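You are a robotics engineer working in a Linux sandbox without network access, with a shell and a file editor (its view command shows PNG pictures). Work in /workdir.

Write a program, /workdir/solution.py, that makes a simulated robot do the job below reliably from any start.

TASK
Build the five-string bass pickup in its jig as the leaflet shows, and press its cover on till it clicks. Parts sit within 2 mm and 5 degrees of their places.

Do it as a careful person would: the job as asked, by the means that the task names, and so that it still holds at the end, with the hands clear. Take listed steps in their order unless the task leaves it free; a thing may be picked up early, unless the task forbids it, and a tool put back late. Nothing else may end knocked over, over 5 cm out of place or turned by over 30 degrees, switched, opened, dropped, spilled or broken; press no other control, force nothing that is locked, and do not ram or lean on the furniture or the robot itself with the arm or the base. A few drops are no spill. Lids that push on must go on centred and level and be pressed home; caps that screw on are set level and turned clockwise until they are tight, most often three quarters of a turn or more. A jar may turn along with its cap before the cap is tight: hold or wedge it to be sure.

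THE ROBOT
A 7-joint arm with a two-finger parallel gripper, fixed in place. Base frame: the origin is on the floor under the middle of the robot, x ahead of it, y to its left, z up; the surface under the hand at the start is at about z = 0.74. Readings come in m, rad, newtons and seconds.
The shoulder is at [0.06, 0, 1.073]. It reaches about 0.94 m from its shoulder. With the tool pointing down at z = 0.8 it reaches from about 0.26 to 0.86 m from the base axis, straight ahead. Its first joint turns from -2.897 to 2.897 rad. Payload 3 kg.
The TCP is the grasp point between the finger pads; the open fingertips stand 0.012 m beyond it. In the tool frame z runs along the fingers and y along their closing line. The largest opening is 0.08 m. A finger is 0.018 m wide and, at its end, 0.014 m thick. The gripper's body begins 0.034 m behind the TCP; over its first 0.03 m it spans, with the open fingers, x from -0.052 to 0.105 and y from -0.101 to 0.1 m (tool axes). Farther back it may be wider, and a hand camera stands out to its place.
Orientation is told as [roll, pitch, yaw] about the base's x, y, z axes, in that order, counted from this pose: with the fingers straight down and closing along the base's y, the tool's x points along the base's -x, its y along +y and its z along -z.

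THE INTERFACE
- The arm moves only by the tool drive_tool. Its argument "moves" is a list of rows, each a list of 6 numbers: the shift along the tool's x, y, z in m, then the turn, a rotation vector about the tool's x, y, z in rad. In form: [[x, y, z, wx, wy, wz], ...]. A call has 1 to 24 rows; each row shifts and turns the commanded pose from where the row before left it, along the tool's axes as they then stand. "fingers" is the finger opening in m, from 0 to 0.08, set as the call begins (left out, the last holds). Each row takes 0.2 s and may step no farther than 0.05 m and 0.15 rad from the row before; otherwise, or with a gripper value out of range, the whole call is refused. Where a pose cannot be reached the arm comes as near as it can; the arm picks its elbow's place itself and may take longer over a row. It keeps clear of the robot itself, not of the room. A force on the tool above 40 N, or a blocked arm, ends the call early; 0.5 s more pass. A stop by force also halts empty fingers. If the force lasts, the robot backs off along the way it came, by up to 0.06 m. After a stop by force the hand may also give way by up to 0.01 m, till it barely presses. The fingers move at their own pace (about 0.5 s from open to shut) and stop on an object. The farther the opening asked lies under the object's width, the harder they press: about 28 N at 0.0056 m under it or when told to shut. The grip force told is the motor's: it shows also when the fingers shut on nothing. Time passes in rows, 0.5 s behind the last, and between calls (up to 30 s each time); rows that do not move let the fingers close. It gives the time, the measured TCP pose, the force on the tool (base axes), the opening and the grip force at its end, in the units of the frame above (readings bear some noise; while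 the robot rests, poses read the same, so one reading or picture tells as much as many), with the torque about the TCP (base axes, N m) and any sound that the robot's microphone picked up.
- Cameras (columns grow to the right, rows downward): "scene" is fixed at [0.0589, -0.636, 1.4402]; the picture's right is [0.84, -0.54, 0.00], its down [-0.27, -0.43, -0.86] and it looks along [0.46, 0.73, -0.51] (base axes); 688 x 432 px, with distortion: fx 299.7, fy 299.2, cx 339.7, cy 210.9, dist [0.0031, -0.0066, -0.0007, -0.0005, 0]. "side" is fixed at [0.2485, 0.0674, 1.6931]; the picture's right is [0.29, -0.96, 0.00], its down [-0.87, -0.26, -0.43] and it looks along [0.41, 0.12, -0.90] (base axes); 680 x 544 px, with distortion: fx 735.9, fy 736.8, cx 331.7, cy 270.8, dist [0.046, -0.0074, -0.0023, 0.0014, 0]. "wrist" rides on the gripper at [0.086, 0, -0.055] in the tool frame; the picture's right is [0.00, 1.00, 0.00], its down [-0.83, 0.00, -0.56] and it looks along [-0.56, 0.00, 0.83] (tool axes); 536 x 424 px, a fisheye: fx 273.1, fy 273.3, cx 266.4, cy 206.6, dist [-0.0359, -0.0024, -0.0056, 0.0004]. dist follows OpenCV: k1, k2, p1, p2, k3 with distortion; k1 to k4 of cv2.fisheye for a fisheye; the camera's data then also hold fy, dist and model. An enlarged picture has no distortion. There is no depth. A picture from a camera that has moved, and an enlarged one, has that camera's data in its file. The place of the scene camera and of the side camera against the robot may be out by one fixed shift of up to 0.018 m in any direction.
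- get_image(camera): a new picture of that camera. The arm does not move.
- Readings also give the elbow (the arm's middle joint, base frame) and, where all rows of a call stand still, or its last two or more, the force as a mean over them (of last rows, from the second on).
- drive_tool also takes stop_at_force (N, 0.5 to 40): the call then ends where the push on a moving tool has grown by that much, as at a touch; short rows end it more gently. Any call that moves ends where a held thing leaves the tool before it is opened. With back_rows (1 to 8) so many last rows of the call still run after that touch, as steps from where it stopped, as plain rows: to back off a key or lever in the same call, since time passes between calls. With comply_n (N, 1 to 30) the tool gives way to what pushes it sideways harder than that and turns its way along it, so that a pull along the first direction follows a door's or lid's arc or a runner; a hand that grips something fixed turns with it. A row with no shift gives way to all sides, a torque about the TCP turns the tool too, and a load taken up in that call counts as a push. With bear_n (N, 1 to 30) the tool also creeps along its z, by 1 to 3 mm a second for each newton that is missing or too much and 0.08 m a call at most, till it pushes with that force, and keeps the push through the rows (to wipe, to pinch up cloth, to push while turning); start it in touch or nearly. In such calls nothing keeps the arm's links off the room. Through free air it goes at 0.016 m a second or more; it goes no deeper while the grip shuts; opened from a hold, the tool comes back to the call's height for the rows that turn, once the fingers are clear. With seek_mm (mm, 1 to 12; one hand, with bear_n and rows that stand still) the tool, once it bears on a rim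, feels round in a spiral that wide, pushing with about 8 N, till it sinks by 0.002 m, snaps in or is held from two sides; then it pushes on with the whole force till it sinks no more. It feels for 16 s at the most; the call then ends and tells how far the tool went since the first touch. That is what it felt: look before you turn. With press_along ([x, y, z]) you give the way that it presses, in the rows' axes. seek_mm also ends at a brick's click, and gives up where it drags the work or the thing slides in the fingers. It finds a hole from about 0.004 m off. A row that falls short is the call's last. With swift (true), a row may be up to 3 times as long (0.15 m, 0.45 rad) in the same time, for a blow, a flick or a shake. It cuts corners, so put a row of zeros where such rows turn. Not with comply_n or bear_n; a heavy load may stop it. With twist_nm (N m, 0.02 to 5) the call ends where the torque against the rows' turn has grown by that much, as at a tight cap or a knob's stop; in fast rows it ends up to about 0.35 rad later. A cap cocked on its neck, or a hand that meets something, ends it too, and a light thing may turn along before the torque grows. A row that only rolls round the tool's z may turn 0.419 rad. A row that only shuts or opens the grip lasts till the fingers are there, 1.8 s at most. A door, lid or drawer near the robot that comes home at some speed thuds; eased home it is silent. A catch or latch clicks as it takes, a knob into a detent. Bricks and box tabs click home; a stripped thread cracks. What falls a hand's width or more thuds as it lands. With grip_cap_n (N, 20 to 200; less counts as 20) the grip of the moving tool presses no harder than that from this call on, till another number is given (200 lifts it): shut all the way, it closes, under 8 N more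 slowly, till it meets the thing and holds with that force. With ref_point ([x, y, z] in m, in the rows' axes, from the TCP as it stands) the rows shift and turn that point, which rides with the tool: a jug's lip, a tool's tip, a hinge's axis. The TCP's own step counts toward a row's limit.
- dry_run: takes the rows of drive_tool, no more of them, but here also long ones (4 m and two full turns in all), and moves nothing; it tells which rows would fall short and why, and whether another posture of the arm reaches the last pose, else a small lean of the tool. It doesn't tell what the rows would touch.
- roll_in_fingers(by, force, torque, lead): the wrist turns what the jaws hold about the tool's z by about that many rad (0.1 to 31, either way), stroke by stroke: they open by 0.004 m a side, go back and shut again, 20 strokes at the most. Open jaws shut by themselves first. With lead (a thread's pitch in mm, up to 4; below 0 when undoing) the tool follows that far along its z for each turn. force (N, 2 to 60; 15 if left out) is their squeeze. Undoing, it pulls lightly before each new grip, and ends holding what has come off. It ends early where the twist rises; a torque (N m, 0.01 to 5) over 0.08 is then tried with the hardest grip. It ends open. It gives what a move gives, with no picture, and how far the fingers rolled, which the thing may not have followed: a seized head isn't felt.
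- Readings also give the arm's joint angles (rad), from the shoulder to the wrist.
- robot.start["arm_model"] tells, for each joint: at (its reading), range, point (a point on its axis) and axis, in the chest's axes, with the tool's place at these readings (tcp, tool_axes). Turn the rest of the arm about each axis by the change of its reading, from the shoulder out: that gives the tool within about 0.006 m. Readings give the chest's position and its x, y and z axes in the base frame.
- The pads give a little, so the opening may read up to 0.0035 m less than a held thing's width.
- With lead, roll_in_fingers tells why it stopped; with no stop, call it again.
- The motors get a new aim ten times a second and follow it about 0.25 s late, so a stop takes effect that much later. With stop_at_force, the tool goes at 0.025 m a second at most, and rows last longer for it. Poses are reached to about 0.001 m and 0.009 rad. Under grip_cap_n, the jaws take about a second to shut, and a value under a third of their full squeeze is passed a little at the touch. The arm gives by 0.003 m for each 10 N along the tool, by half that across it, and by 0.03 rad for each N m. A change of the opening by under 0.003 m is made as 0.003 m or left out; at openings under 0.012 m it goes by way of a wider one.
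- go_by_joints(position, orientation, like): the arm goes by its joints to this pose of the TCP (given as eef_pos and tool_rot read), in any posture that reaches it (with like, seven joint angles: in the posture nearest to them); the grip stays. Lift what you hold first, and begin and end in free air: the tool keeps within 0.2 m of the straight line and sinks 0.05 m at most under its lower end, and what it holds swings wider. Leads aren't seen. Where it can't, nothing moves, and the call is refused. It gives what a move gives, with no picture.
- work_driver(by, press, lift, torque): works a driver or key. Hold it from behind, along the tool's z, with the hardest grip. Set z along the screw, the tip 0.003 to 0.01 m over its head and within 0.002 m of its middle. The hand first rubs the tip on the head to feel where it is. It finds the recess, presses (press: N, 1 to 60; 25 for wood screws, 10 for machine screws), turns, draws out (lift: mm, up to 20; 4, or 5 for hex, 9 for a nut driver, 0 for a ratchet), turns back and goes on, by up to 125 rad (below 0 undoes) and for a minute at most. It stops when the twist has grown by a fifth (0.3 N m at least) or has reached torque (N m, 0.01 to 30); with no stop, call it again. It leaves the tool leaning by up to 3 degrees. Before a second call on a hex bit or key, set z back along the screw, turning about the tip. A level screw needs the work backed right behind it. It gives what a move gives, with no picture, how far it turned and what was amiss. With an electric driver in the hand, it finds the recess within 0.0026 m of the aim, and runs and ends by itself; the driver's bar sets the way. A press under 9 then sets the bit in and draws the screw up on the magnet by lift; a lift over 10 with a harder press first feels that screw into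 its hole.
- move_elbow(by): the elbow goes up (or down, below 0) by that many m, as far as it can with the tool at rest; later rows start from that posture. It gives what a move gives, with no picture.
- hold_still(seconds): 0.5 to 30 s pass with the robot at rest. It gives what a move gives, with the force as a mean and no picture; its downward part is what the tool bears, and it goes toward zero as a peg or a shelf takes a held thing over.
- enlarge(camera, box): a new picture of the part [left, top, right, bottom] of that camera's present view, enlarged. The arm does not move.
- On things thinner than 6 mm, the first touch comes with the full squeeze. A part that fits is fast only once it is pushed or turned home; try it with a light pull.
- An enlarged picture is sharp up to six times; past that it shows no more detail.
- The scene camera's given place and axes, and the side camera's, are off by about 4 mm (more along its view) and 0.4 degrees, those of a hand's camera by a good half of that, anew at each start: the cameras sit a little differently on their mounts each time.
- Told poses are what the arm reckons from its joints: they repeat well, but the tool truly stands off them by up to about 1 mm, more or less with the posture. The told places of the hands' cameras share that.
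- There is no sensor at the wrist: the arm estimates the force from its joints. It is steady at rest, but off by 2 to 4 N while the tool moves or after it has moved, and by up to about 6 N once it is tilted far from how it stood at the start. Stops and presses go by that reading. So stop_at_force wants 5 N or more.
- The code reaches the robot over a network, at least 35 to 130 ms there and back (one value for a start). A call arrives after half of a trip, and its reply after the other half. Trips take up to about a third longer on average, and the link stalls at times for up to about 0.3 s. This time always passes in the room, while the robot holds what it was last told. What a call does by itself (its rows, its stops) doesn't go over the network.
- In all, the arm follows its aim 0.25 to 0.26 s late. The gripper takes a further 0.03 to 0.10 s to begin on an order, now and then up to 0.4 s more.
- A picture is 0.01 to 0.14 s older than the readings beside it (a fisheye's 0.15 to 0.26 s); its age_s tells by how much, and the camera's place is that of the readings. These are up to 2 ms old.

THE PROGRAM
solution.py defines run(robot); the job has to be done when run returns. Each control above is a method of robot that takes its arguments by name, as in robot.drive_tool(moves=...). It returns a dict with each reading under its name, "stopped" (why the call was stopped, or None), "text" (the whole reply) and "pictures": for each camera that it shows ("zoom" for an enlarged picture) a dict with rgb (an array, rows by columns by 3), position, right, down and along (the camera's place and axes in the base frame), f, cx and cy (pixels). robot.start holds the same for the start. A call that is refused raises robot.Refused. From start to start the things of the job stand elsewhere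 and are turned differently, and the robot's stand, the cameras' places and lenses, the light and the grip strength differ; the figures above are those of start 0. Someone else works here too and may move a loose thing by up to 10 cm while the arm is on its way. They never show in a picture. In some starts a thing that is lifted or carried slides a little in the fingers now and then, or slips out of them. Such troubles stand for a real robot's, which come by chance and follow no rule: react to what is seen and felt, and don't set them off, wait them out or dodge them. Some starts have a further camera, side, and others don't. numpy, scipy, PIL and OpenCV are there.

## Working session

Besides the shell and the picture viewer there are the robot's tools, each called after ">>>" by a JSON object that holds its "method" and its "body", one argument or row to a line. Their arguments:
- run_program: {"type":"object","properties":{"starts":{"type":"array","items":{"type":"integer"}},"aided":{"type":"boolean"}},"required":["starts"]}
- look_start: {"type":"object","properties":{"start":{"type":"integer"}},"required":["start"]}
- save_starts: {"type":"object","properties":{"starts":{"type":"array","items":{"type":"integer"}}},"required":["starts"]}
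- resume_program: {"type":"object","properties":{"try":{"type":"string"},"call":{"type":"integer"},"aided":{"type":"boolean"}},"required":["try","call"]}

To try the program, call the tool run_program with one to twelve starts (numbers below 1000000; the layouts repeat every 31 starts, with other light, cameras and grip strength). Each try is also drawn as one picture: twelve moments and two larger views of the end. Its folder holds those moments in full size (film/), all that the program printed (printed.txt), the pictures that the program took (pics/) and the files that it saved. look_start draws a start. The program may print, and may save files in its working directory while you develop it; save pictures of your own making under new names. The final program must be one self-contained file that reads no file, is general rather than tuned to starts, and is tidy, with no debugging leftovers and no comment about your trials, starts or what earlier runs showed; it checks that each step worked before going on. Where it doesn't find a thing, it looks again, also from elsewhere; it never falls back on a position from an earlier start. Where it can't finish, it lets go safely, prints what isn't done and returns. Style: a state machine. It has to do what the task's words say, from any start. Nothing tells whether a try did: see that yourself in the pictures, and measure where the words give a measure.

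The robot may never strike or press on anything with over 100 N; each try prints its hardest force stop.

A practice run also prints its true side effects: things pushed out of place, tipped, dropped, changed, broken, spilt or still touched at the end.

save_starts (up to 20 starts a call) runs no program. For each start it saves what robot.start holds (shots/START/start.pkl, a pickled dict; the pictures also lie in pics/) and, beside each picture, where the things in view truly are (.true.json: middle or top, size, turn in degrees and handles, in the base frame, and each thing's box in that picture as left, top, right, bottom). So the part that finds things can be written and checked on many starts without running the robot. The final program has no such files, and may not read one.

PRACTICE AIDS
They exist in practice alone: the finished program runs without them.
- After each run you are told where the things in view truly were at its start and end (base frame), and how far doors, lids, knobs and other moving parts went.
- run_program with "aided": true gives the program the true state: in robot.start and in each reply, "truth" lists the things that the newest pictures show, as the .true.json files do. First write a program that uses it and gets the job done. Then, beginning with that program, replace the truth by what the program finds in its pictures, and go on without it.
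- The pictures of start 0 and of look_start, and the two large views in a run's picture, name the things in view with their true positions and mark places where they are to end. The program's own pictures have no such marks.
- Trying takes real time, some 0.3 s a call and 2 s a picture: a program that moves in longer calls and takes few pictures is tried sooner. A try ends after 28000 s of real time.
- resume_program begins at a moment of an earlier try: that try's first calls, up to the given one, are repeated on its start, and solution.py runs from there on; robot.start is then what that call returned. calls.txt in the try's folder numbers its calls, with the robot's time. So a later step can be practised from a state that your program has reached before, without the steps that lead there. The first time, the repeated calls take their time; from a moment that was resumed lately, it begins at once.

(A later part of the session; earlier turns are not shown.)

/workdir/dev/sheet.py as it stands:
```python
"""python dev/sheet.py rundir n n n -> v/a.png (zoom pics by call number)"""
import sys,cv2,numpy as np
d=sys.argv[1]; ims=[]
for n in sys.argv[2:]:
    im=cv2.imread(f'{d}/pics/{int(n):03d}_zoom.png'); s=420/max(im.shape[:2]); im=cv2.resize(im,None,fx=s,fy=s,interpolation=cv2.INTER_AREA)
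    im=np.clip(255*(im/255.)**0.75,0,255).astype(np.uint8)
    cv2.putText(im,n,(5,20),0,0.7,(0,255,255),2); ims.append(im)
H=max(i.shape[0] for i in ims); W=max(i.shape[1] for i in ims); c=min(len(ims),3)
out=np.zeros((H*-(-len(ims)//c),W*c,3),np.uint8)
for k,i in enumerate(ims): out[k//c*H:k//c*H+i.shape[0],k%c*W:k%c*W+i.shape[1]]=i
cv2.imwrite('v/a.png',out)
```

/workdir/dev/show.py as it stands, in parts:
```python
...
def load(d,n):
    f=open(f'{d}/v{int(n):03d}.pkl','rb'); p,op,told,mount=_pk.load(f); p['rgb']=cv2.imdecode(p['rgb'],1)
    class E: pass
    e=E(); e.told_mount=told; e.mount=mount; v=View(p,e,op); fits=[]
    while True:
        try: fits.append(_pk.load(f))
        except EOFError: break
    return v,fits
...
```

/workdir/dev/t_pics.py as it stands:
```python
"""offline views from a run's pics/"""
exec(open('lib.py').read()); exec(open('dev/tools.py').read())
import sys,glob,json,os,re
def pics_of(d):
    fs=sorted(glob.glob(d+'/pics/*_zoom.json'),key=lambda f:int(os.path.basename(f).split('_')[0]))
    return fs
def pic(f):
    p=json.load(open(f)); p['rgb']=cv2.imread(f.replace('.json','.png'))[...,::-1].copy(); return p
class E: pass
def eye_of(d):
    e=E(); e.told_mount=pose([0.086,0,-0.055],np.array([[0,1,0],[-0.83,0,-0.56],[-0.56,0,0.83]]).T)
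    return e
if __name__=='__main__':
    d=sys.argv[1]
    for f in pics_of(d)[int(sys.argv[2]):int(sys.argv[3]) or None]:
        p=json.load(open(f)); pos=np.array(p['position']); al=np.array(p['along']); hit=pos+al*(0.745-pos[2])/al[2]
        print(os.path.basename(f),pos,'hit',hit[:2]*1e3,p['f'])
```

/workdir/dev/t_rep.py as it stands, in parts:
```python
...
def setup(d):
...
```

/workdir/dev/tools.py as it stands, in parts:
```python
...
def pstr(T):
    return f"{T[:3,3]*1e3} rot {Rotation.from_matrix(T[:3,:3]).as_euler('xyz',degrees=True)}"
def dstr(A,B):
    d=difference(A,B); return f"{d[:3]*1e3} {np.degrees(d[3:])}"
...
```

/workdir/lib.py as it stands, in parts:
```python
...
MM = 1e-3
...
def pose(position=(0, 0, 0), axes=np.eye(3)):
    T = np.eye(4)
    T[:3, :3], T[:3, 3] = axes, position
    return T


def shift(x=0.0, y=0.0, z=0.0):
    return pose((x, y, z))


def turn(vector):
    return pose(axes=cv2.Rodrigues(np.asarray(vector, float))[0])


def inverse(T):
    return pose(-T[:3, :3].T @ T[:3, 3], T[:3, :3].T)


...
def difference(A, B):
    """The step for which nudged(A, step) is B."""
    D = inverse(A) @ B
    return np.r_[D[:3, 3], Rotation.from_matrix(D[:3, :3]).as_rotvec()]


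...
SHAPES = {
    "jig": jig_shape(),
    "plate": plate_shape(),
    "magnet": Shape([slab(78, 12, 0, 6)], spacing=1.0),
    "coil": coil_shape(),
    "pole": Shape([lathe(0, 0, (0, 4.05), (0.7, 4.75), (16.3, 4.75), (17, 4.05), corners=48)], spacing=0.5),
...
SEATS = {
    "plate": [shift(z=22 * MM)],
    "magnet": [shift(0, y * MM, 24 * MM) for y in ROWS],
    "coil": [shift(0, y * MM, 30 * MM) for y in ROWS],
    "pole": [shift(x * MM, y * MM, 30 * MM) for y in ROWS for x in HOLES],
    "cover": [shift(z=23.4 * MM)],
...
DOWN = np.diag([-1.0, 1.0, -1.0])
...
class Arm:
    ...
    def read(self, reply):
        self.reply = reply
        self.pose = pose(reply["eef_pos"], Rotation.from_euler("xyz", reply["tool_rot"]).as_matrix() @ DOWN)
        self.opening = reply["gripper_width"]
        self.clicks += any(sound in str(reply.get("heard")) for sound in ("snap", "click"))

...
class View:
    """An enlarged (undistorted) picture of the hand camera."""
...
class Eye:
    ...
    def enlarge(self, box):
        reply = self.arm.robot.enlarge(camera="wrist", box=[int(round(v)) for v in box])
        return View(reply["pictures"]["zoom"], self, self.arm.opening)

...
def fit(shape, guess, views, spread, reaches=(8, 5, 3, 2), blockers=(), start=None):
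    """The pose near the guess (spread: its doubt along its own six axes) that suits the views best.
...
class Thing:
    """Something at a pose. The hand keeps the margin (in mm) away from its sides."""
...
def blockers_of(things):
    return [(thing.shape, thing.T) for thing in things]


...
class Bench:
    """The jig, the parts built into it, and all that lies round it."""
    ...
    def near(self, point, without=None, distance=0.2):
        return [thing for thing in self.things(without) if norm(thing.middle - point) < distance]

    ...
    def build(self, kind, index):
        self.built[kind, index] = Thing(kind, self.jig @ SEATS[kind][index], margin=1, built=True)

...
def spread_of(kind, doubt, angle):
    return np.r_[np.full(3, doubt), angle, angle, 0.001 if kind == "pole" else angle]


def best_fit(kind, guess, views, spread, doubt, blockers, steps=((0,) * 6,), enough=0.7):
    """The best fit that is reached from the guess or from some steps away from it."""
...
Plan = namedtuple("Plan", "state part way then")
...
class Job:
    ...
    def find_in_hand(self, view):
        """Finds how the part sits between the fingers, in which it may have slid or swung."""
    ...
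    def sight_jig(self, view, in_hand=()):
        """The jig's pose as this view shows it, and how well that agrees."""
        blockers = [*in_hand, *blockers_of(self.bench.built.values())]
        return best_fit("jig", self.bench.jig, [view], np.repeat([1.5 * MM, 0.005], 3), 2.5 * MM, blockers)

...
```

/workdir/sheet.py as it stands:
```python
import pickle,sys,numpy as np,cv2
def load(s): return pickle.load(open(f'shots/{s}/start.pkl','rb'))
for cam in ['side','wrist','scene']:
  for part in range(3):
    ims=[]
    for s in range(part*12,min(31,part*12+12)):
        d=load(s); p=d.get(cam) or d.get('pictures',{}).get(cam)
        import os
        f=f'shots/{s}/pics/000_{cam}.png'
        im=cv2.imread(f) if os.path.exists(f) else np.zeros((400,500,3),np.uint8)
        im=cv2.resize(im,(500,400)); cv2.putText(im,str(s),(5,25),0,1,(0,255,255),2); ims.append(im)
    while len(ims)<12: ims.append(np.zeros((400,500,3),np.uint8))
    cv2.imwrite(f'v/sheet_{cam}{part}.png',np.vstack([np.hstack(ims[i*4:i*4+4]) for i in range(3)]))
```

```bash
cd /workdir && cat src/h_plan.py; sed -n 60,208p src/a_geom.py
```

```text
# ---------------------------------------------------------------- room for the hand

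class Ground:
    """The heights of the table and of the things on it."""

    SPAN = 700

    def __init__(self, jig, things):
        self.table = jig[2, 3]
        self.low = np.round(jig[:2, 3] / MM).astype(int) - self.SPAN
        self.heights = np.full((2 * self.SPAN,) * 2, self.table, np.float32)
        for thing in things:
            low, patch = thing.height_map
            x, y = low - self.low
            window = self.heights[y:y + patch.shape[0], x:x + patch.shape[1]]
            np.maximum(window, patch, out=window)

    def cells(self, points):
        x, y = np.clip(np.rint(points[:, :2] / MM).astype(int) - self.low, 0, 2 * self.SPAN - 1).T
        return y, x

    def under(self, points):
        return self.heights[self.cells(points)]

    def room(self, points):
        """How far the points could sink before one of them touches."""
        return (points[:, 2] - self.under(points)).min()

    def hand_room(self, tool, opening):
        return self.room(apply(tool, hand_points(round(opening, 3))))


def lean_of(tool):
    return np.arccos(np.clip(-tool[2, 2], -1, 1))


def strain_of(tool):
    """A cost for poses that the arm takes less easily; infinite for those it cannot take."""
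    radius, _, _, twist, _, inward = to_polar(tool)
    if not in_range(tool, 4 * MM) or lean_of(tool) > 0.8 or inward > 0.25 + 2 * max(radius - 0.35, 0):
        return np.inf
    return 3 * lean_of(tool) + 0.3 * abs(twist - MID_TWIST) + 60 * max(0.02 - spare_reach(tool), 0)


def route(start, goal, ground, body):
    """Poses that take the body (points in the tool frame) up, across and to just above the goal."""
    a, b = to_polar(start), to_polar(goal)
    for rise, pull in sorted(itertools.product((0, -0.015, 0.03, 0.07, 0.13), (0, 0.05, 0.12, 0.2)), key=norm):
        height = ground.table + 0.08 + rise
        vias = [from_polar([max(p[0] - back, min(p[0] + 0.02, 0.38)), p[1], max(p[2], height), *p[3:]])
                for p, back in ((a, 0), (a, pull), (b, pull), (b, 0))]
        across = [T for p, q in zip(vias, vias[1:]) for T in arc(p, q, 20 * MM)]
        least = min(12 * MM, *[ground.room(apply(T, body)) - 2 * MM for T in (vias[0], vias[-1])])
        if least > -2 * MM and all(spare_reach(T) > 0 and ground.room(apply(T, body)) > least for T in across):
            legs = [arc(p, q, 40 * MM) for p, q in zip(vias, vias[1:]) if not np.allclose(p, q)]
            return line(start, vias[0], 25 * MM) + [T for leg in [vias[:1], *legs] for T in leg + leg[-1:]]
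    raise Trouble("there is no clear way for the hand")


# ---------------------------------------------------------------- choosing grasps

# For each kind of part (mm): how deep the fingertips may go down its sides (the best first), how far
# above its seat it begins to enter, how far above its seat it may be let go, how well it has to be
# lined up, and the opening with which the fingertips press on it.
Handling = namedtuple("Handling", "depths entry drop play span")
HANDLING = {
    "plate": Handling((6, 4, 1.9), 7.0, 1.0, 0.7, 16),
    "magnet": Handling((5.2, 4.2, 3.4, 2.7), 4.4, 3.3, 0.35, 28),
    "coil": Handling((9, 6.5, 4.2, 3.2), 8.0, 5.5, 0.6, 50),
    "pole": Handling((7, 5.5), 12.0, 8.0, 0.35, 0),
    "cover": Handling((14, 10, 6), 23.0, 0.5, 0.6, 80),
}
RELEASE = 4 * MM
TIP_HALF = 6.5 * MM

# tool: where the hand shuts; opening: how it comes there; held: the part's pose in the tool frame.
Grasp = namedtuple("Grasp", "tool opening width held cost")
# tool: where the hand lets go; goal: the part's pose at rest; drop: how far above it that is.
Placing = namedtuple("Placing", "tool goal drop cost")


def is_toppled(thing):
    return thing.T[2, 2] < 0.7


def is_on_its_side(thing):
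    return is_toppled(thing) and thing.kind != "pole"


def grasp_frame(thing):
    """A frame in the middle of the part's upper side, x along it, with its length and its width."""
    length, width, height = thing.shape.high - thing.shape.low
    middle = thing.T @ shift(*thing.shape.middle)
    if not is_toppled(thing):
        return thing.T @ shift(z=SIDES[thing.kind] * MM), length, width
    if thing.kind == "pole":
        return middle @ turn(Y * np.pi / 2 * np.sign(thing.T[2, 0])) @ shift(z=width / 2), height, width
    return middle @ turn(-X * np.pi / 2) @ shift(z=width / 2), length, height


def fingertips_at(frame, x, y, depth, yaw, pitch):
    """The tool pose with the fingertips so deep under a place on the frame (in mm and degrees)."""
    yaw, pitch = np.radians([yaw, pitch])
    tip = frame @ shift(x * MM, y * MM, TIP_HALF * abs(np.sin(pitch)) - depth * MM)
    return tip @ turn(Z * yaw) @ turn(Y * pitch) @ pose(axes=DOWN) @ shift(z=-FINGERTIP)


def grasp_options(thing, easy):
    """(cost, width, x, y, depth, yaw, pitch) of the ways to take a part, the best first."""
    _, length, width = grasp_frame(thing)
    depths, yaws = HANDLING[thing.kind].depths, (0, 180)
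    pitches = (-8, 0, 8) if easy else range(-32, 33, 8)
    offsets = [x for x in ((-16, 0, 16) if easy else range(-40, 41, 8)) if abs(x) * MM < length / 2 - 10 * MM]
    lying_pole = thing.kind == "pole" and is_toppled(thing)
    if lying_pole:
        depths, offsets, pitches = (8.9, 7.2), (-6, -3, 0, 3, 6), (45,) if easy else (*pitches, 41, 45)
    elif thing.kind == "pole":
        offsets, yaws = (0,), range(0, 360, 15)
    elif is_toppled(thing):
        depths = (9, 6, 4)
    if easy:
        depths = depths[-1:] if thing.kind == "plate" else depths[:1]
    ways = [(abs(x) / 25, width, x, 0, yaw) for x in offsets for yaw in yaws]
    if lying_pole and not easy:
        ways += [(0.5 + abs(y) / 10, length, 0, y, yaw) for y in (0, -3, 3, -6, 6) for yaw in (90, 270)]
    return sorted((cost + abs(pitch) / 15 + 0.3 * rank, span, x, y, depth, yaw, pitch)
                  for cost, span, x, y, yaw in ways for pitch in pitches for rank, depth in enumerate(depths))


def way_in(tool):
    """The direction from which the hand comes down on a part: as upright as the fingers allow."""
    return unit(Z - tool[:3, 1] * tool[2, 1])


def grasps(thing, ground, easy=False):
    """Yields the grasps for which there is room, roughly the best first."""
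    frame = grasp_frame(thing)[0]
    least_room = -0.7 * MM if thing.kind == "plate" else 0.3 * MM
    gaps = (22,) if easy else (14, 9, 5)
    for cost, width, *place in grasp_options(thing, easy):
        tool = fingertips_at(frame, *place)
        cost += strain_of(tool)
        if cost == np.inf or ground.hand_room(tool, width) < least_room:
            continue
        above = shift(*way_in(tool) * 12 * MM) @ tool
        for gap in gaps:
            if all(ground.hand_room(T, width + gap * MM) > least_room for T in (tool, above)):
                yield Grasp(tool, width + gap * MM, width, inverse(tool) @ thing.T, cost + 10 / gap)
                break


def is_easy(kind, T, ground):
    """Whether a part that comes to rest at this pose has ample room to be taken."""
    thing = Thing(kind, canonical(kind, settle_on_table(SHAPES[kind], T, ground.table)))
    return ground.room(thing.surface()) > 1 * MM and any(grasps(thing, ground, easy=True))


def best_placing(held, width, goals, ground, most_drop):
    """The best way to bring a held part to one of the goals, or None."""
    best = None
    for goal in goals:
        tool = goal @ inverse(held)
        cost = strain_of(tool)
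        if cost < (best.cost if best else np.inf):
            drop = max(0.0, 0.4 * MM - min(ground.hand_room(tool, width + gap) for gap in (0, RELEASE)))
            if drop <= most_drop and (best is None or cost + 100 * drop < best.cost):
                best = Placing(shift(z=drop) @ tool, goal, drop, cost + 100 * drop)
    return best


def is_among(tool, tools):
    return any((np.abs(difference(tool, other)) < np.repeat([2 * MM, 0.06], 3)).all() for other in tools)


def best_grasp(part, goals, ground, most_drop, tried):
    """The best untried grasp with which the part can also be brought to one of the goals, or None."""
    untried = (grasp for grasp in grasps(part, ground) if not is_among(grasp.tool, tried))
    pairs = ((grasp, best_placing(grasp.held, grasp.width, goals, ground, most_drop)) for grasp in untried)
    good = (grasp._replace(cost=grasp.cost + placing.cost) for grasp, placing in pairs if placing)
    return min(itertools.islice(good, 50), key=lambda grasp: grasp.cost, default=None)


# ---------------------------------------------------------------- sliding and tipping a part

DRAG_STEP = 6 * MM


def presses(thing, ground):
    """(tool pose, opening) with which the fingertips rest on the part, one behind the other; the best first."""
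    frame, length, _ = grasp_frame(thing)
    ways = [(0, HANDLING[thing.kind].span * MM, 0, 0)]
    ways += [(1 + abs(x) / 10 + abs(askew) / 15, 0, x, askew)
             for x in (0, -12, 12, -22, 22) for askew in (0, -20, 20) if abs(x) * MM < length / 2]
    found = []
    for (cost, opening, x, askew), y, yaw, pitch in itertools.product(ways, (0, -4, 4), (90, 270), range(-40, 41, 5)):
        tool = fingertips_at(frame, x, y, 0, yaw + askew, pitch)
        cost += strain_of(tool) + abs(y) / 4
        if cost < np.inf and ground.hand_room(tool, opening) > 0:
            found.append((cost, tool, opening))
    return [way[1:] for way in sorted(found, key=lambda way: way[0])]


def drag_path(thing, tool, opening, ground):
    """The shortest way (level shifts) along which the part slides to where it is easy to take, or None."""
    underside = thing.surface(3 * MM) - Z * (SIDES[thing.kind] * MM - 2 * MM)
    underside[:, 2] = np.maximum(underside[:, 2], thing.corners[:, 2].min() + 2 * MM)

    def blocked(offset):
        points = underside + offset
        return (ground.under(points) > points[:, 2]).sum()

    queue, seen = [(0.0, [(0, 0)], blocked(0))], set()
    while queue:
        length, path, rubbing = heapq.heappop(queue)
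        cell = path[-1]
        if cell in seen or len(path) > 26:
            continue
        seen.add(cell)
        moved = shift(*np.multiply(cell, DRAG_STEP)) @ thing.T
        if rubbing == 0 and len(path) > 2 and is_easy(thing.kind, moved, ground):
            return np.array(path[1:]) * DRAG_STEP
        for dx, dy in itertools.product((-1, 0, 1), repeat=2):
            following = (cell[0] + dx, cell[1] + dy)
            offset = np.r_[following, 0] * DRAG_STEP
            hand = shift(*offset) @ tool
            if (following not in seen and blocked(offset) <= rubbing and in_range(hand, 2 * MM)
                    and ground.hand_room(hand, opening) > 0):
                cost = length + np.hypot(dx, dy) + 0.05 * blocked(offset)
                heapq.heappush(queue, (cost, path + [following], blocked(offset)))
    return None


def tipping_ways(thing, ground):
    """For a part on its side: (tool pose, opening, stroke) with which the edge of the sloping fingertips
    bears on it, just behind an upper edge, and leans it over till it falls flat; the best first."""
    _, height, thickness = thing.shape.high - thing.shape.low
    opening, stroke, found = 20 * MM, 0.9 * height, []
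    for side, facing, slope in itertools.product((0, np.pi), (0, np.pi), np.radians((36, 28))):
        pivot = flat_pose(*thing.middle[:2], ground.table, yaw_of(thing.T) + side) @ shift(y=thickness / 2)
        fingers = turn(-X * slope) @ shift(0, -TIP_HALF, FINGERTIP) @ turn(Z * (np.pi / 2 + facing)) @ pose(axes=DOWN)
        tools = [pivot @ shift(0, y - 2 * MM, z) @ fingers for z in (height, 3 * MM) for y in (0, stroke / 2, stroke)]
        landing = apply(pivot, grid((-0.052, -thickness - height / 2), (0.052, height + 4 * MM), 2 * MM) @ np.eye(2, 3))
        if ground.under(landing).max() < ground.table + MM and all(ground.hand_room(T, opening) > MM for T in tools):
            found.append((max(map(strain_of, tools)) - 10 * slope, tools[0], opening, pivot[:2, 1] * stroke))
    return [way[1:] for way in sorted(found, key=lambda way: way[0]) if way[0] < np.inf]


def nudged(T, step):
    """T after a shift and a turn, both along its own axes."""
    return T @ pose(step[:3], turn(step[3:])[:3, :3])


def difference(A, B):
    """The step for which nudged(A, step) is B."""
    D = inverse(A) @ B
    return np.r_[D[:3, 3], Rotation.from_matrix(D[:3, :3]).as_rotvec()]


def flat_pose(x, y, z, yaw=0.0):
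    return shift(x, y, z) @ turn(Z * yaw)


def yaw_of(T):
    return np.arctan2(T[1, 0], T[0, 0])


def unit(v):
    return v / np.maximum(np.linalg.norm(v, axis=-1, keepdims=True), 1e-12)


def norm(v):
    return np.linalg.norm(v, axis=-1)


def wrap(angle, period=2 * np.pi):
    return (angle + period / 2) % period - period / 2


def grid(low, high, step):
    """Places (x, y) that fill a rectangle."""
    x, y = np.meshgrid(*[np.arange(a, b + step / 2, step) for a, b in zip(low[:2], high[:2])])
    return np.c_[x.ravel(), y.ravel()]


# ---------------------------------------------------------------- shapes (given in mm)

def rectangle(x0, x1, y0, y1, z, radius=0.0):
    x0, x1, y0, y1 = min(x0, x1), max(x0, x1), min(y0, y1), max(y0, y1)
    corners = [(x1 - radius, y1 - radius), (x0 + radius, y1 - radius),
               (x0 + radius, y0 + radius), (x1 - radius, y0 + radius)]
    arc = np.linspace(0, np.pi / 2, 5) if radius else [0.0]
    return [(x + radius * np.cos(a + k * np.pi / 2), y + radius * np.sin(a + k * np.pi / 2), z)
            for k, (x, y) in enumerate(corners) for a in arc]


def circle(x, y, z, radius, corners=24):
    angles = np.arange(corners) * 2 * np.pi / corners
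    return [(x + radius * np.cos(a), y + radius * np.sin(a), z) for a in angles]


class Solid:
    """A convex body: level outlines with equal corner counts, from the bottom up."""

    def __init__(self, *outlines):
        V = np.array(outlines, float) * MM
        after = np.roll(V, -1, axis=1)
        sides = unit(np.cross(after[:-1] - V[:-1], V[1:] - V[:-1]))
        cap = np.broadcast_to(Z, sides[:1].shape)
        below, above = np.concatenate([-cap, sides]), np.concatenate([sides, cap])
        level = np.stack([V, after, below, above], axis=2).reshape(-1, 4, 3)
        rising = np.stack([V[:-1], V[1:], np.roll(sides, 1, axis=1), sides], axis=2)
        self.edges = np.concatenate([level, rising.reshape(-1, 4, 3)])
        self.corners = V.reshape(-1, 3)
        self.normals = np.vstack([sides.reshape(-1, 3), -Z, Z])
        self.offsets = (self.corners @ self.normals.T).max(axis=0)
        self.low, self.high = self.corners.min(axis=0), self.corners.max(axis=0)

    def hides(self, eye, points, depth=0.1 * MM):
        """Whether the lines of sight from the eye to the points pass through the body."""
        room = self.offsets - depth - self.normals @ eye
        speed = (points - eye) @ self.normals.T
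        reach = room / np.where(np.abs(speed) < 1e-12, 1e-12, speed)
        enter = np.where(speed < 0, reach, 0.0).max(axis=1)
        leave = np.where(speed >= 0, reach, 1.0).min(axis=1)
        return enter < np.minimum(leave, 1.0)

    def top(self, T, places):
        """Heights of the body's upper side, at pose T, over the places (x, y); 0 beside it."""
        normals = self.normals @ T[:3, :3].T
        room = self.offsets + normals @ T[:3, 3] - places @ normals[:, :2].T
        rise = np.where(np.abs(normals[:, 2]) < 1e-9, 1e-9, normals[:, 2])
        upper, lower = (room / rise)[:, rise > 0].min(axis=1), (room / rise)[:, rise < 0].max(axis=1)
        return np.where(upper >= lower, upper, 0.0)


def slab(length, width, z0, z1, radius=0.0, x=0.0, y=0.0):
    return Solid(*[rectangle(x - length / 2, x + length / 2, y - width / 2, y + width / 2, z, radius)
                   for z in (z0, z1)])


def lathe(x, y, *profile, corners=24):
    return Solid(*[circle(x, y, z, radius, corners) for z, radius in profile])


def rim(x, y, z, radius, facing=1):
    """The edge of a round hole or mark in a level face."""
    ring = np.array(circle(x, y, z, radius)) * MM
    normal = np.broadcast_to(facing * Z, ring.shape)
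    return np.stack([ring, np.roll(ring, -1, axis=0), normal, normal], axis=1)


class Shape:
    """Solids and rims, with points strewn along their edges for matching with pictures."""

    def __init__(self, solids, rims=(), spacing=1.5):
        self.solids = solids
        edges = np.concatenate([s.edges for s in solids] + list(rims))
        is_rim = np.arange(len(edges)) >= sum(len(s.edges) for s in solids)
        lengths = norm(edges[:, 1] - edges[:, 0])
        counts = np.maximum(1, np.round(lengths / (spacing * MM))).astype(int)
        which = np.repeat(np.arange(len(edges)), counts)
        along = np.concatenate([(np.arange(n) + 0.5) / n for n in counts])[:, None]
        start, end, self.face_a, self.face_b = edges[which].transpose(1, 0, 2)
        self.points = start + along * (end - start)
        self.tangents = unit(end - start)
        self.weights = (lengths / counts)[which] / (spacing * MM)
        self.sharp = is_rim[which] | ((self.face_a * self.face_b).sum(axis=1) < 0.85)
        self.corners = np.vstack([s.corners for s in solids])
        self.low, self.high = self.corners.min(axis=0), self.corners.max(axis=0)
        self.middle = (self.low + self.high) / 2

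    def hides(self, eye, points):
        hidden = np.zeros(len(points), bool)
        rays = unit(points - eye)
        for solid in self.solids:
            to_solid = (solid.low + solid.high) / 2 - eye
            near = ~hidden & (norm(np.cross(rays, to_solid)) < norm(solid.high - solid.low) / 2)
            if near.any():
                hidden[near] = solid.hides(eye, points[near])
        return hidden

    def depth(self, points):
        """How far each point lies inside the shape; below 0 outside."""
        return np.max([(s.offsets - points @ s.normals.T).min(axis=1) for s in self.solids], axis=0)

    def top(self, T, places):
        return np.max([solid.top(T, places) for solid in self.solids], axis=0)

    def visible(self, eye):
        """Indices of the edge points that show from the eye (given in the shape's frame)."""
        to_eye = eye - self.points
        a, b = (self.face_a * to_eye).sum(axis=1) > 0, (self.face_b * to_eye).sum(axis=1) > 0
        facing = np.flatnonzero(np.where(self.sharp, a | b, a ^ b))
        return facing[~self.hides(eye, self.points[facing])]
```

```bash
cd /workdir && cat > dev/t_306.py <<'EOF'
exec(open('dev/t_rep.py').read().split("if __name__=='__main__':\n    d=sys.argv[1]; e,jig")[0])
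import pickle
d='runs/046_start306'
if os.path.exists('v/306cal.pkl'): e=E(); e.told_mount,e.mount,jig=pickle.load(open('v/306cal.pkl','rb'))
else:
    e,jig,groups=setup(d); pickle.dump((e.told_mount,e.mount,jig),open('v/306cal.pkl','wb'))
print(pstr(jig))
def V(n,op): return View(pic(f'{d}/pics/{n:03d}_zoom.json'),e,op)
b=Bench(jig)
for kind,n in dict(plate=1,magnet=2,coil=1).items():
    for i in range(n): b.build(kind,i)
seat=jig@SEATS['coil'][1]
for n,z in ((424,18),(426,11)):
    v=V(n,0.02)
    print(n,'tool',pstr(inverse(seat)@v.tool))
    res=[]
    for x in range(-24,25,3):
      for pit in (0,):
        T,q=best_fit('coil',seat@shift(x*MM,0,z*MM),[v],spread_of('coil',np.array([1.5,1.5,2])*MM,0.04),2.5*MM,())
        print('  ',x,dstr(seat,T),round(q,2))
views=[V(436,0.08),V(440,0.08)]
for x in range(-12,13,3):
    T,q=best_fit('coil',seat@shift(x*MM,0,0),views,spread_of('coil',1.5*MM,0.05),2*MM,blockers_of(b.near(seat[:3,3],distance=0.08)))
    print('check',x,dstr(seat,T),round(q,2))
EOF
python dev/t_306.py
```

```text
[ 598.43 -239.37  740.61] rot [  0.     0.   -89.93]
424 tool [15.1  -0.28 37.56] rot [-179.91   -0.09    0.14]
   -24 [-25.78  -0.48  17.04] [-0.07  0.55 -0.33] 0.22
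   -21 [-22.49  -0.61  16.83] [-0.47  0.31 -0.06] 0.21
   -18 [-19.88  -0.58  16.83] [-0.32  0.88  0.42] 0.26
   -15 [-16.47  -0.63  17.06] [-0.67 -0.48  0.09] 0.23
   -12 [-11.69  -0.46  17.68] [-0.71 -0.6   0.23] 0.22
   -9 [-9.81 -0.43 17.24] [ 0.26 -0.22  0.39] 0.26
   -6 [-4.87 -0.22 18.88] [-0.15  0.02 -0.18] 0.23
   -3 [-2.94 -0.32 17.31] [1.05 0.58 0.38] 0.39
   0 [ 0.5  -0.23 17.34] [ 0.87 -2.98  0.23] 0.68
   3 [ 3.83 -0.39 17.91] [-0.02 -2.05  0.23] 0.42
   6 [ 5.76 -0.36 17.68] [ 0.48 -0.61  0.18] 0.38
   9 [ 7.75 -0.39 17.31] [-0.04  0.56  0.27] 0.3
   12 [11.83 -0.82 17.98] [-2.01  0.5   0.28] 0.24
   15 [14.64 -0.56 17.38] [-1.06  0.94  0.12] 0.27
   18 [17.93 -0.53 17.94] [-0.4  -0.84  0.14] 0.32
   21 [21.5  -0.36 19.14] [-0.11 -0.34  0.3 ] 0.26
   24 [23.85 -0.59 17.82] [-0.66  0.16  0.2 ] 0.24
426 tool [15.71  0.77 30.42] rot [178.78   2.05   0.13]
   -24 [-24.4   -0.02  10.95] [-1.3   0.41 -0.52] 0.21
   -21 [-21.65  -0.32  11.41] [-2.74  0.74 -0.99] 0.16
   -18 [-16.94   0.27  10.45] [-0.39 -1.12  0.29] 0.39
   -15 [-15.44   0.17  11.  ] [-0.81 -0.53  0.15] 0.27
   -12 [-11.63  -0.05  11.36] [-2.16  0.33  0.24] 0.22
   -9 [-9.92  0.02 10.56] [-1.41  1.31  0.04] 0.25
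   -6 [-5.64  0.14 11.38] [-1.4   0.    0.19] 0.25
   -3 [-3.02  0.15  9.24] [-1.    0.4   0.29] 0.41
   0 [ 0.49  0.22 10.78] [-1.03 -1.08  0.26] 0.73
   3 [ 2.78  0.21 11.13] [-1.13 -0.29  0.21] 0.4
   6 [ 5.23  0.11 10.85] [-1.46  1.34 -0.02] 0.36
   9 [ 8.33 -0.09 10.35] [-2.3  -0.09  0.09] 0.29
   12 [12.39  0.04 11.32] [-1.87  0.75 -0.17] 0.22
   15 [13.33  0.24  8.15] [-0.74  0.75 -0.29] 0.32
   18 [18.32  0.19 11.16] [-0.54 -0.47 -0.37] 0.27
   21 [20.48  0.36 11.41] [ 0.01  0.34 -0.28] 0.24
   24 [22.93  0.29 10.36] [-0.32  1.6  -0.23] 0.2
check -12 [-10.66   0.55  -0.15] [ 3.93  1.27 -0.26] 0.59
check -9 [-9.69  0.55 -0.32] [ 3.8   0.19 -0.32] 0.63
check -6 [-5.95  0.52 -0.16] [ 3.86  0.71 -0.28] 0.58
check -3 [-2.96  0.51 -0.16] [ 3.89  0.92 -0.28] 0.59
check 0 [-0.12  0.49 -0.26] [ 3.84  0.46 -0.3 ] 0.59
check 3 [ 2.95  0.46 -0.22] [ 3.84  0.48 -0.31] 0.61
check 6 [ 7.45  0.41 -0.3 ] [ 3.71 -0.02 -0.4 ] 0.76
check 9 [ 7.51  0.42 -0.29] [ 3.74  0.05 -0.39] 0.77
check 12 [11.44  0.39 -0.29] [ 3.7   0.3  -0.37] 0.6
```

```bash
cd /workdir && cat > dev/t_306b.py <<'EOF'
exec(open('dev/t_306.py').read().split("for n,z in")[0])
class J(Job):
    def __init__(s): pass
j=J(); j.bench=b; j.seat=1
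j.plan=Plan(None,Thing('coil',seat),None,None)
for n,z in ((424,18),(426,11)):
  v=V(n,0.0195)
  for gx in (15,16,17):
    for gz in (19.3,19.8,20.3):
      j.gripped=inverse(shift(gx*MM,0,gz*MM)@pose(axes=DOWN)@turn(Z*np.pi))
      if abs(difference(v.tool@j.gripped,seat)[5])>1: print('flip')
      try:
        j.find_in_hand(v)
        T=v.tool@j.held
        print(n,gx,gz,dstr(seat,T),round(fit(SHAPES['coil'],T,[v],[1e-5]*6,(2,))[1],2))
      except Trouble as t: print(t)
  in_hand=[(SHAPES['coil'],v.tool@j.held)]
  jg,q=j.sight_jig(v,in_hand); print('jig',dstr(jig,jg),q)
  base=b.built['plate',0]; move=jg@inverse(jig)
  others=[(t.shape,move@t.T) for t in [b.frame,*b.built.values()] if t is not base]
  T,q=best_fit('plate',move@base.T,[v],[0.6*MM,0.6*MM,0.2*MM,0.002,0.002,0.01],1.2*MM,in_hand+others); print('plate',dstr(base.T,T),q)
EOF
python dev/t_306b.py
```

```text
[ 598.43 -239.37  740.61] rot [  0.     0.   -89.93]
424 15 19.3 [ 0.36 -0.42 17.32] [-0.14 -2.83  0.17] 0.69
424 15 19.8 [ 0.47 -0.4  17.27] [-0.   -3.05  0.18] 0.74
424 15 20.3 [ 0.31 -0.35 17.06] [ 0.45 -2.74  0.14] 0.64
424 16 19.3 [-0.23 -0.41 16.76] [ 0.16 -2.67  0.08] 0.68
424 16 19.8 [-0.37 -0.46 16.95] [-0.1 -2.3  0.1] 0.62
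424 16 20.3 [-0.11 -0.44 16.89] [-0.07 -2.79  0.11] 0.7
424 17 19.3 [-0.51 -0.44 16.6 ] [-0.03 -2.6   0.07] 0.67
424 17 19.8 [-0.59 -0.43 16.53] [ 0.04 -2.54  0.05] 0.67
424 17 20.3 [-0.66 -0.4  16.47] [ 0.19 -2.47  0.04] 0.66
jig [ 0.45 -0.11 -0.11] [ 0.14  0.03 -0.02] 0.7598553013460467
plate [ 0.3  -0.15 -0.17] [ 0.14  0.04 -0.34] 0.6135739546536082
426 15 19.3 [ 0.1   0.14 11.08] [-1.54 -0.12  0.25] 0.54
426 15 19.8 [ 0.44  0.22 10.78] [-1.04 -0.94  0.25] 0.72
426 15 20.3 [ 0.51  0.31 10.68] [-0.63 -0.66  0.28] 0.6
426 16 19.3 [-0.22  0.16 10.32] [-1.21 -0.62  0.14] 0.65
426 16 19.8 [-0.78  0.1  10.66] [-1.4   0.63  0.14] 0.49
426 16 20.3 [-0.14  0.14 10.42] [-1.36 -0.71  0.18] 0.67
426 17 19.3 [-0.22  0.16 10.37] [-1.32 -0.73  0.23] 0.68
426 17 19.8 [-0.67  0.14 10.06] [-1.28 -0.46  0.11] 0.63
426 17 20.3 [-0.79  0.16  9.94] [-1.07 -0.34  0.08] 0.61
jig [ 0.48 -0.14 -0.22] [0.13 0.03 0.03] 0.7607450514339196
plate [ 0.36 -0.39 -0.25] [ 0.12  0.04 -0.11] 0.5922962870851903
```

```bash
cd /workdir && python dev/t_pics.py runs/046_start286 0 0 | awk '{print NR-1, $0}' | grep -v "549\.\|55[0-9]\.[0-9]$" | cut -c1-100 > v/286.txt; python dev/t_pics.py runs/046_start286 0 0 | awk '{print $NF}' | sort | uniq -c | sort -rn | head -4; sed -n 30,150p v/286.txt | awk '{printf "%s %s|", $2, $0~/hit/ ? substr($0,index($0,"hit")+4):""; if (NR%3==0) print ""}' | sed 's/_zoom.json//g'
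```

```text
     36 1800.9
     30 549.7
     27 1797.9
     23 500.4
232 [ 697.98 -142.22] 886.3|236 [ 657.15 -127.6 ] 679.2|247 [ 608.48 -266.06] 492.0|
249 [ 609.14 -270.08] 500.4|257 [ 598.94 -244.55] 496.6|261 [ 598.56 -238.24] 595.6|
266 [790.52   8.55] 860.6|270 [787.82  16.98] 1003.5|274 [783.67  -7.35] 672.8|
287 [ 585.53 -245.08] 441.7|289 [ 585.67 -249.77] 443.9|299 [ 598.71 -246.1 ] 495.7|
303 [ 598.02 -236.49] 596.3|307 [ 673.63 -324.3 ] 1800.9|312 [ 651.88 -328.17] 1722.6|
319 [ 607.69 -206.67] 352.0|321 [ 603.53 -208.91] 337.3|333 [ 704.82 -202.1 ] 1797.9|
337 [ 685.2  -210.73] 1725.4|346 [ 608.24 -224.42] 367.2|348 [ 605.36 -229.23] 352.0|
358 [ 691.64 -166.9 ] 1797.9|363 [ 673.63 -175.46] 1731.0|371 [ 608.52 -242.27] 467.9|
373 [ 605.24 -246.38] 463.3|382 [ 731.46 -249.8 ] 1800.9|386 [ 710.3  -259.57] 1717.1|
396 [ 605.43 -264.43] 525.4|407 [ 511.16 -349.06] 1797.9|411 [ 491.05 -352.82] 1728.2|
419 [ 607.35 -276.27] 595.0|422 [ 605.31 -281.75] 565.1|431 [ 758.26 -219.68] 1800.9|
435 [ 739.26 -229.43] 1725.4|444 [ 583.76 -206.25] 410.5|446 [ 580.2  -207.77] 389.7|
455 [ 448.48 -415.92] 1800.9|459 [ 425.97 -413.5 ] 1725.4|468 [ 584.  -224.1] 427.5|
470 [ 581.26 -228.66] 411.5|479 [ 704.92 -528.84] 1797.9|483 [ 686.5  -513.17] 1753.7|
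492 [ 597.82 -228.68] 448.9|494 [ 592.07 -233.51] 431.2|503 [ 792.4  -483.22] 1797.9|
507 [ 766.19 -461.24] 1753.7|516 [ 633.56 -231.27] 462.9|518 [ 626.15 -246.47] 417.7|
528 [ 472.5  -583.16] 1797.9|532 [ 451.84 -573.1 ] 1719.8|540 [ 584.48 -277.15] 525.2|
542 [ 580.6  -280.08] 500.4|547 [ 580.78 -279.86] 502.9|552 [ 581.39 -279.97] 503.6|
556 [ 581.17 -280.11] 503.6|561 [ 580.8  -279.85] 506.5|566 [ 580.92 -279.89] 503.6|
582 [ 415.42 -541.88] 1800.9|586 [ 393.77 -534.36] 1719.8|594 [ 583.25 -277.46] 521.8|
596 [ 581.7  -280.18] 501.3|602 [ 581.4  -279.78] 504.6|607 [ 581.06 -278.8 ] 500.6|
613 [ 581.49 -279.96] 502.7|619 [ 581.28 -279.42] 503.6|624 [ 581.57 -279.41] 504.6|
640 [ 414.55 -541.8 ] 1800.9|644 [ 393.24 -534.99] 1722.6|652 [ 584.69 -276.28] 526.2|
657 [ 580.06 -276.82] 450.8|662 [ 580.39 -276.43] 452.2|666 [ 580.39 -276.35] 454.8|
673 [ 580.38 -277.05] 453.7|680 [ 581.04 -276.73] 452.2|685 [ 580.81 -276.35] 455.8|
700 [ 414.62 -541.63] 1800.9|704 [ 394.11 -534.02] 1728.2|713 [ 584.77 -276.62] 468.7|
715 [ 580.09 -277.08] 452.9|722 [ 579.98 -277.12] 452.9|729 [ 580.71 -277.03] 454.4|
735 [ 580.33 -277.41] 451.5|740 [ 579.85 -276.4 ] 451.2|744 [ 580.18 -277.5 ] 448.7|
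760 [ 414.21 -541.54] 1797.9|764 [ 394.24 -534.72] 1725.4|772 [ 585.47 -275.63] 467.7|
774 [ 579.89 -276.3 ] 458.5|780 [ 580.65 -275.53] 457.9|789 [ 580.55 -275.25] 457.9|
794 [ 581.43 -276.  ] 458.5|799 [ 580.42 -276.48] 455.8|806 [ 581.01 -275.43] 455.0|
822 [ 413.8  -542.06] 1797.9|827 [ 392.87 -534.64] 1719.8|834 [ 584.04 -277.75] 528.3|
836 [ 580.96 -280.08] 502.9|841 [ 580.53 -279.59] 504.6|846 [ 581.03 -279.31] 504.6|
851 [ 581.91 -279.18] 507.3|856 [ 581.18 -279.46] 504.6|861 [ 581.09 -279.63] 504.8|
876 [ 414.75 -541.97] 1800.9|880 [ 394.01 -533.81] 1728.2|889 [ 584.85 -276.  ] 468.7|
894 [ 580.11 -279.97] 502.9|899 [ 581.21 -280.  ] 500.4|905 [ 581.13 -280.14] 501.1|
910 [ 581.56 -280.08] 499.9|922 [ 581.   -279.73] 497.6|926 [ 580.63 -280.35] 500.4|
944 [ 414.24 -543.08] 1797.9|948 [ 394.27 -534.85] 1722.6|956 [ 584.27 -277.64] 527.7|
958 [ 581.7  -279.58] 502.7|963 [ 581.5  -280.61] 504.6|970 [ 582.19 -280.06] 502.9|
977 [ 581.29 -280.24] 498.9|982 [ 580.81 -279.36] 504.1|987 [ 580.91 -279.87] 503.6|
1001 [ 414.89 -541.83] 1800.9|
```

```bash
cd /workdir && python dev/sheet.py runs/046_start286 468 470 492 494 516 518 540 542 547
```

```text
(no output)
```

View /workdir/v/a.png

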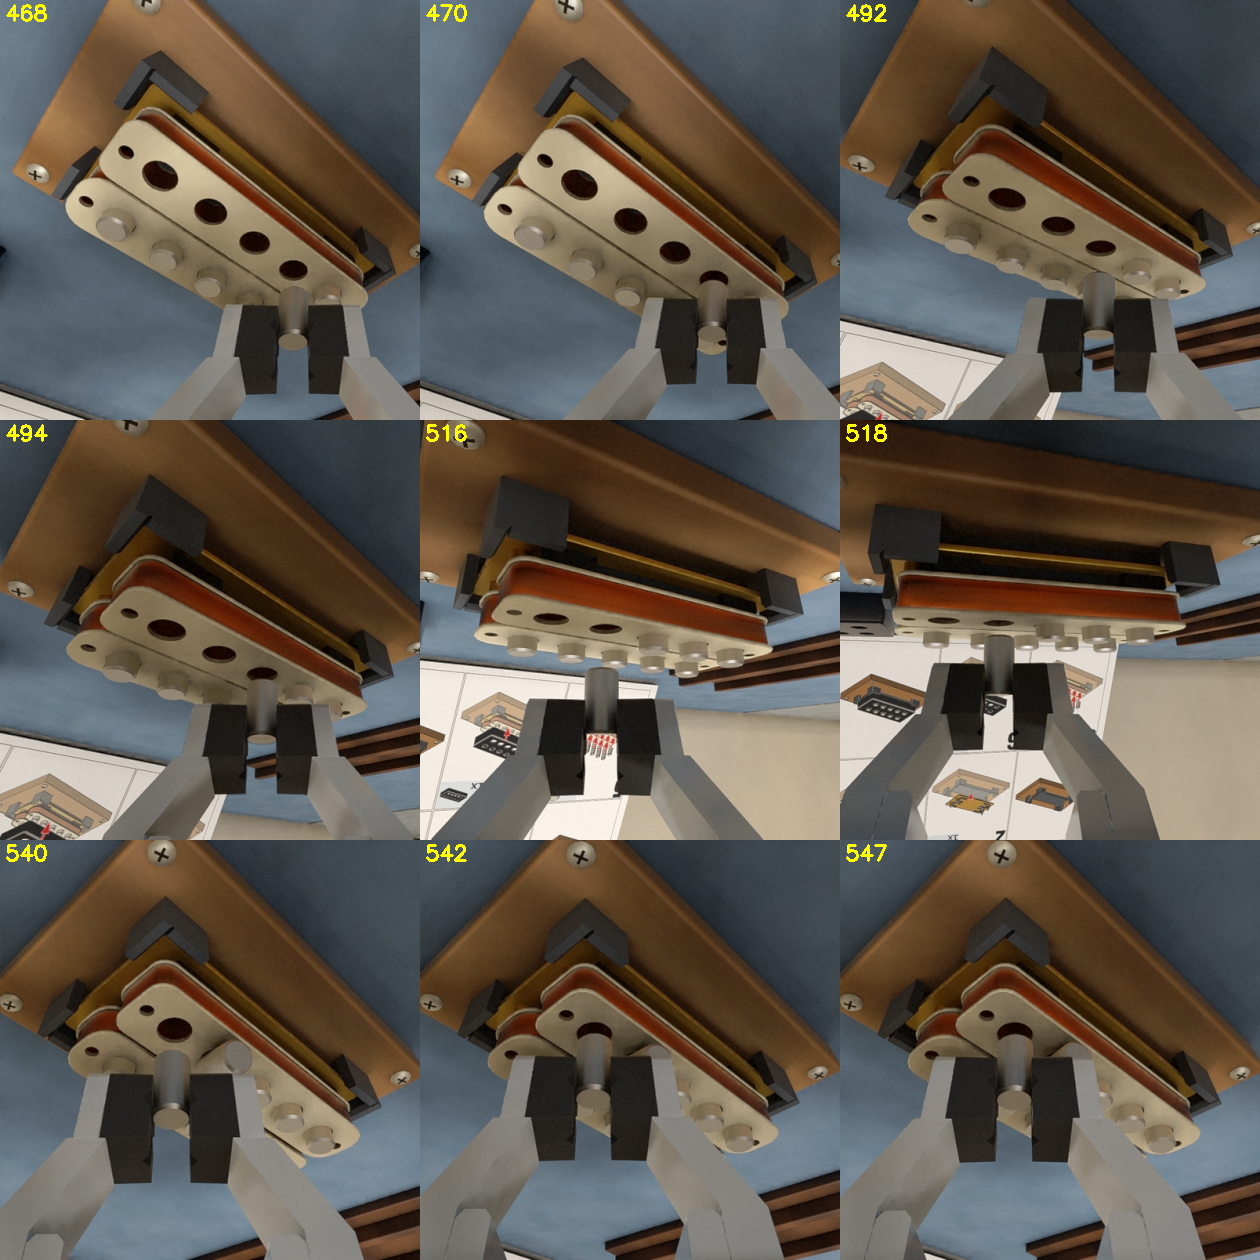

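```bash
cd /workdir && tail -90 v/286.txt | awk '{printf "%s %s|", $2, $0~/hit/ ? substr($0,index($0,"hit")+4):""; if (NR%3==0) print ""}' | sed 's/_zoom.json//g'; python dev/t_pics.py runs/046_start286 0 0 | grep 549.7 | awk '{print $1}' | tr '\n' ' '
```

```text
3003 [ 393.8  -534.23] 1722.6|3011 [ 584.27 -276.35] 523.6|3013 [ 581.5  -279.88] 503.4|
3018 [ 581.37 -279.36] 503.6|3022 [ 580.64 -280.14] 505.3|3027 [ 580.92 -279.43] 499.2|
3034 [ 581.19 -279.12] 502.9|3041 [ 580.9  -279.26] 498.0|3056 [ 414.67 -542.04] 1797.9|
3060 [ 394.93 -533.01] 1722.6|3068 [ 584.61 -277.16] 525.9|3070 [ 581.66 -279.53] 507.0|
3074 [ 580.55 -280.42] 504.4|3079 [ 580.02 -280.08] 505.8|3086 [ 580.52 -280.2 ] 505.3|
3091 [ 580.85 -280.1 ] 505.3|3097 [ 581.2  -280.67] 502.2|3110 [ 415.23 -541.72] 1800.9|
3114 [ 394.23 -533.93] 1722.6|3122 [ 585.98 -276.15] 530.1|3124 [ 580.69 -279.2 ] 506.8|
3130 [ 581.02 -279.51] 506.0|3135 [ 580.72 -280.28] 502.7|3140 [ 580.99 -279.67] 506.5|
3145 [ 582.   -278.93] 507.3|3149 [ 581.25 -280.38] 502.2|3164 [ 416.28 -542.28] 1797.9|
3168 [ 394.18 -534.19] 1728.2|3176 [ 584.14 -277.08] 528.8|3178 [ 582.39 -278.79] 509.1|
3182 [ 580.73 -278.95] 506.8|3187 [ 580.7 -279.8] 504.4|3193 [ 581.06 -279.04] 502.9|
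3199 [ 580.71 -279.87] 500.6|3203 [ 581.3  -280.09] 498.9|3219 [ 415.76 -542.37] 1797.9|
3223 [ 393.01 -533.64] 1719.8|3231 [ 585.33 -275.85] 533.6|3233 [ 583.01 -276.91] 518.5|
3239 [ 579.58 -279.8 ] 525.2|3245 [ 581.07 -279.47] 510.6|3252 [ 580.05 -279.7 ] 506.0|
3258 [ 589.15 -269.63] 527.5|3264 [ 583.33 -277.66] 519.8|3280 [ 413.1  -541.07] 1800.9|
3284 [ 417.86 -540.63] 1800.9|3288 [ 389.5  -532.55] 1728.2|3296 [ 583.65 -277.8 ] 524.9|
3298 [ 581.01 -279.77] 502.9|3303 [ 581.21 -279.33] 502.2|3310 [ 580.35 -280.47] 502.9|
3315 [ 580.85 -280.54] 502.2|3319 [ 581.06 -279.58] 504.1|3325 [ 581.32 -281.22] 501.3|
3340 [ 414.72 -542.31] 1797.9|3344 [ 393.44 -534.46] 1722.6|3352 [ 582.86 -277.79] 527.2|
3354 [ 581.51 -280.9 ] 503.4|3359 [ 580.86 -279.58] 500.4|3369 [ 581.01 -280.33] 503.6|
3375 [ 580.49 -280.18] 500.4|3380 [ 580.15 -280.12] 502.9|3386 [ 580.78 -279.69] 503.6|
3400 [ 416.01 -542.35] 1800.9|3404 [ 394.45 -534.26] 1719.8|3412 [ 584.18 -276.14] 471.7|
3417 [ 580.79 -279.9 ] 500.4|3424 [ 581.94 -279.98] 499.9|3428 [ 581.   -279.36] 500.4|
3435 [ 582.32 -279.79] 501.1|3440 [ 582.04 -278.85] 501.3|3445 [ 582.22 -279.16] 501.1|
3459 [ 415.29 -541.61] 1800.9|3463 [ 393.84 -533.42] 1719.8|3470 [ 583.6  -277.55] 521.8|
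3472 [ 580.8  -280.61] 499.9|3477 [ 580.25 -280.64] 500.4|3482 [ 579.87 -280.16] 499.6|
3487 [ 580.25 -281.23] 498.9|3491 [ 580.55 -280.51] 498.9|3499 [ 580.41 -280.12] 502.0|
3514 [ 415.23 -541.51] 1800.9|3518 [ 394.65 -534.9 ] 1731.0|3526 [ 584.32 -277.24] 524.9|
3528 [ 580.6  -279.79] 499.2|3533 [ 580.21 -280.93] 498.9|3538 [ 580.65 -280.5 ] 502.7|
3545 [ 588.38 -270.36] 515.8|3552 [ 579.57 -279.37] 498.0|3557 [ 580.91 -281.15] 498.5|
022_zoom.json 024_zoom.json 027_zoom.json 029_zoom.json 031_zoom.json 034_zoom.json 036_zoom.json 038_zoom.json 041_zoom.json 043_zoom.json 045_zoom.json 048_zoom.json 050_zoom.json 052_zoom.json 055_zoom.json 197_zoom.json 199_zoom.json 201_zoom.json 204_zoom.json 206_zoom.json 208_zoom.json 210_zoom.json 212_zoom.json 214_zoom.json 216_zoom.json 218_zoom.json 221_zoom.json 223_zoom.json 225_zoom.json 227_zoom.json 
```

```bash
cd /workdir && python - <<'EOF'
import glob,os
for d,want in (('runs/046_start286',(516,518,528)),('runs/046_start306',(424,426,436))):
    calls=[l.split() for l in open(d+'/calls.txt')]
    en=[int(c[0]) for c in calls if c[-1]=='enlarge']
    ps=sorted(int(os.path.basename(f).split('_')[0]) for f in glob.glob(d+'/pics/*_zoom.json'))
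    m=dict(zip(ps,en)); print(len(ps),len(en),{w:m[w] for w in want})
    print(' | '.join(' '.join(c) for c in calls[m[want[0]]-2:m[want[2]]]))
EOF
cat > solution.py <<'EOF'
import numpy as np
def run(robot):
    s=robot.start
    print({k:v for k,v in s.items() if k in('clock','eef_pos','tool_rot','wrist_force','gripper_width','stopped')})
    r=robot.enlarge(camera='wrist',box=[150,120,390,380])
    for t in r.get('truth',[]):
        if 'coil' in str(t) or 'pole' in str(t): print(str(t)[:200])
EOF
```

```text
586 586 {516: 467, 518: 469, 528: 479}
466 743.7 s drive_tool | 467 743.8 s enlarge | 468 745.7 s drive_tool | 469 745.8 s enlarge | 470 747.8 s drive_tool | 471 749.1 s drive_tool | 472 752.0 s drive_tool | 473 753.1 s drive_tool | 474 754.3 s drive_tool | 475 756.1 s drive_tool | 476 757.7 s drive_tool | 477 761.0 s drive_tool | 478 762.4 s drive_tool | 479 762.5 s enlarge
653 653 {424: 378, 426: 380, 436: 389}
377 656.4 s drive_tool | 378 656.5 s enlarge | 379 659.5 s drive_tool | 380 659.6 s enlarge | 381 662.4 s drive_tool | 382 665.2 s drive_tool | 383 666.4 s drive_tool | 384 668.1 s drive_tool | 385 669.9 s drive_tool | 386 671.3 s drive_tool | 387 675.3 s drive_tool | 388 676.7 s drive_tool | 389 676.8 s enlarge
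```

```bash
cd /workdir && cat > solution.py <<'EOF'
import numpy as np
def run(robot):
    def show(tag, s):
        print(tag,{k:v for k,v in s.items() if k in('eef_pos','tool_rot','wrist_force','gripper_width','stopped')})
        r=robot.enlarge(camera='wrist',box=[130,100,410,400])
        e=np.array(s['eef_pos'])
        for t in r.get('truth',[]):
            m=t.get('middle')
            if m is not None and np.hypot(*(np.array(m)-e)[:2])<0.03 and abs(m[2]-e[2])<0.03 and 'magnet' not in str(t): print('   ',str({k:v for k,v in t.items() if k!='box'})[:160])
    show('start',robot.start)
    w=robot.start['gripper_width']
    show('open',robot.drive_tool(moves=[[0]*6]*3,fingers=w+0.006))
    show('up',robot.drive_tool(moves=[[0,0,-0.005,0,0,0]]*4))
EOF
```

```text
(no output)
```

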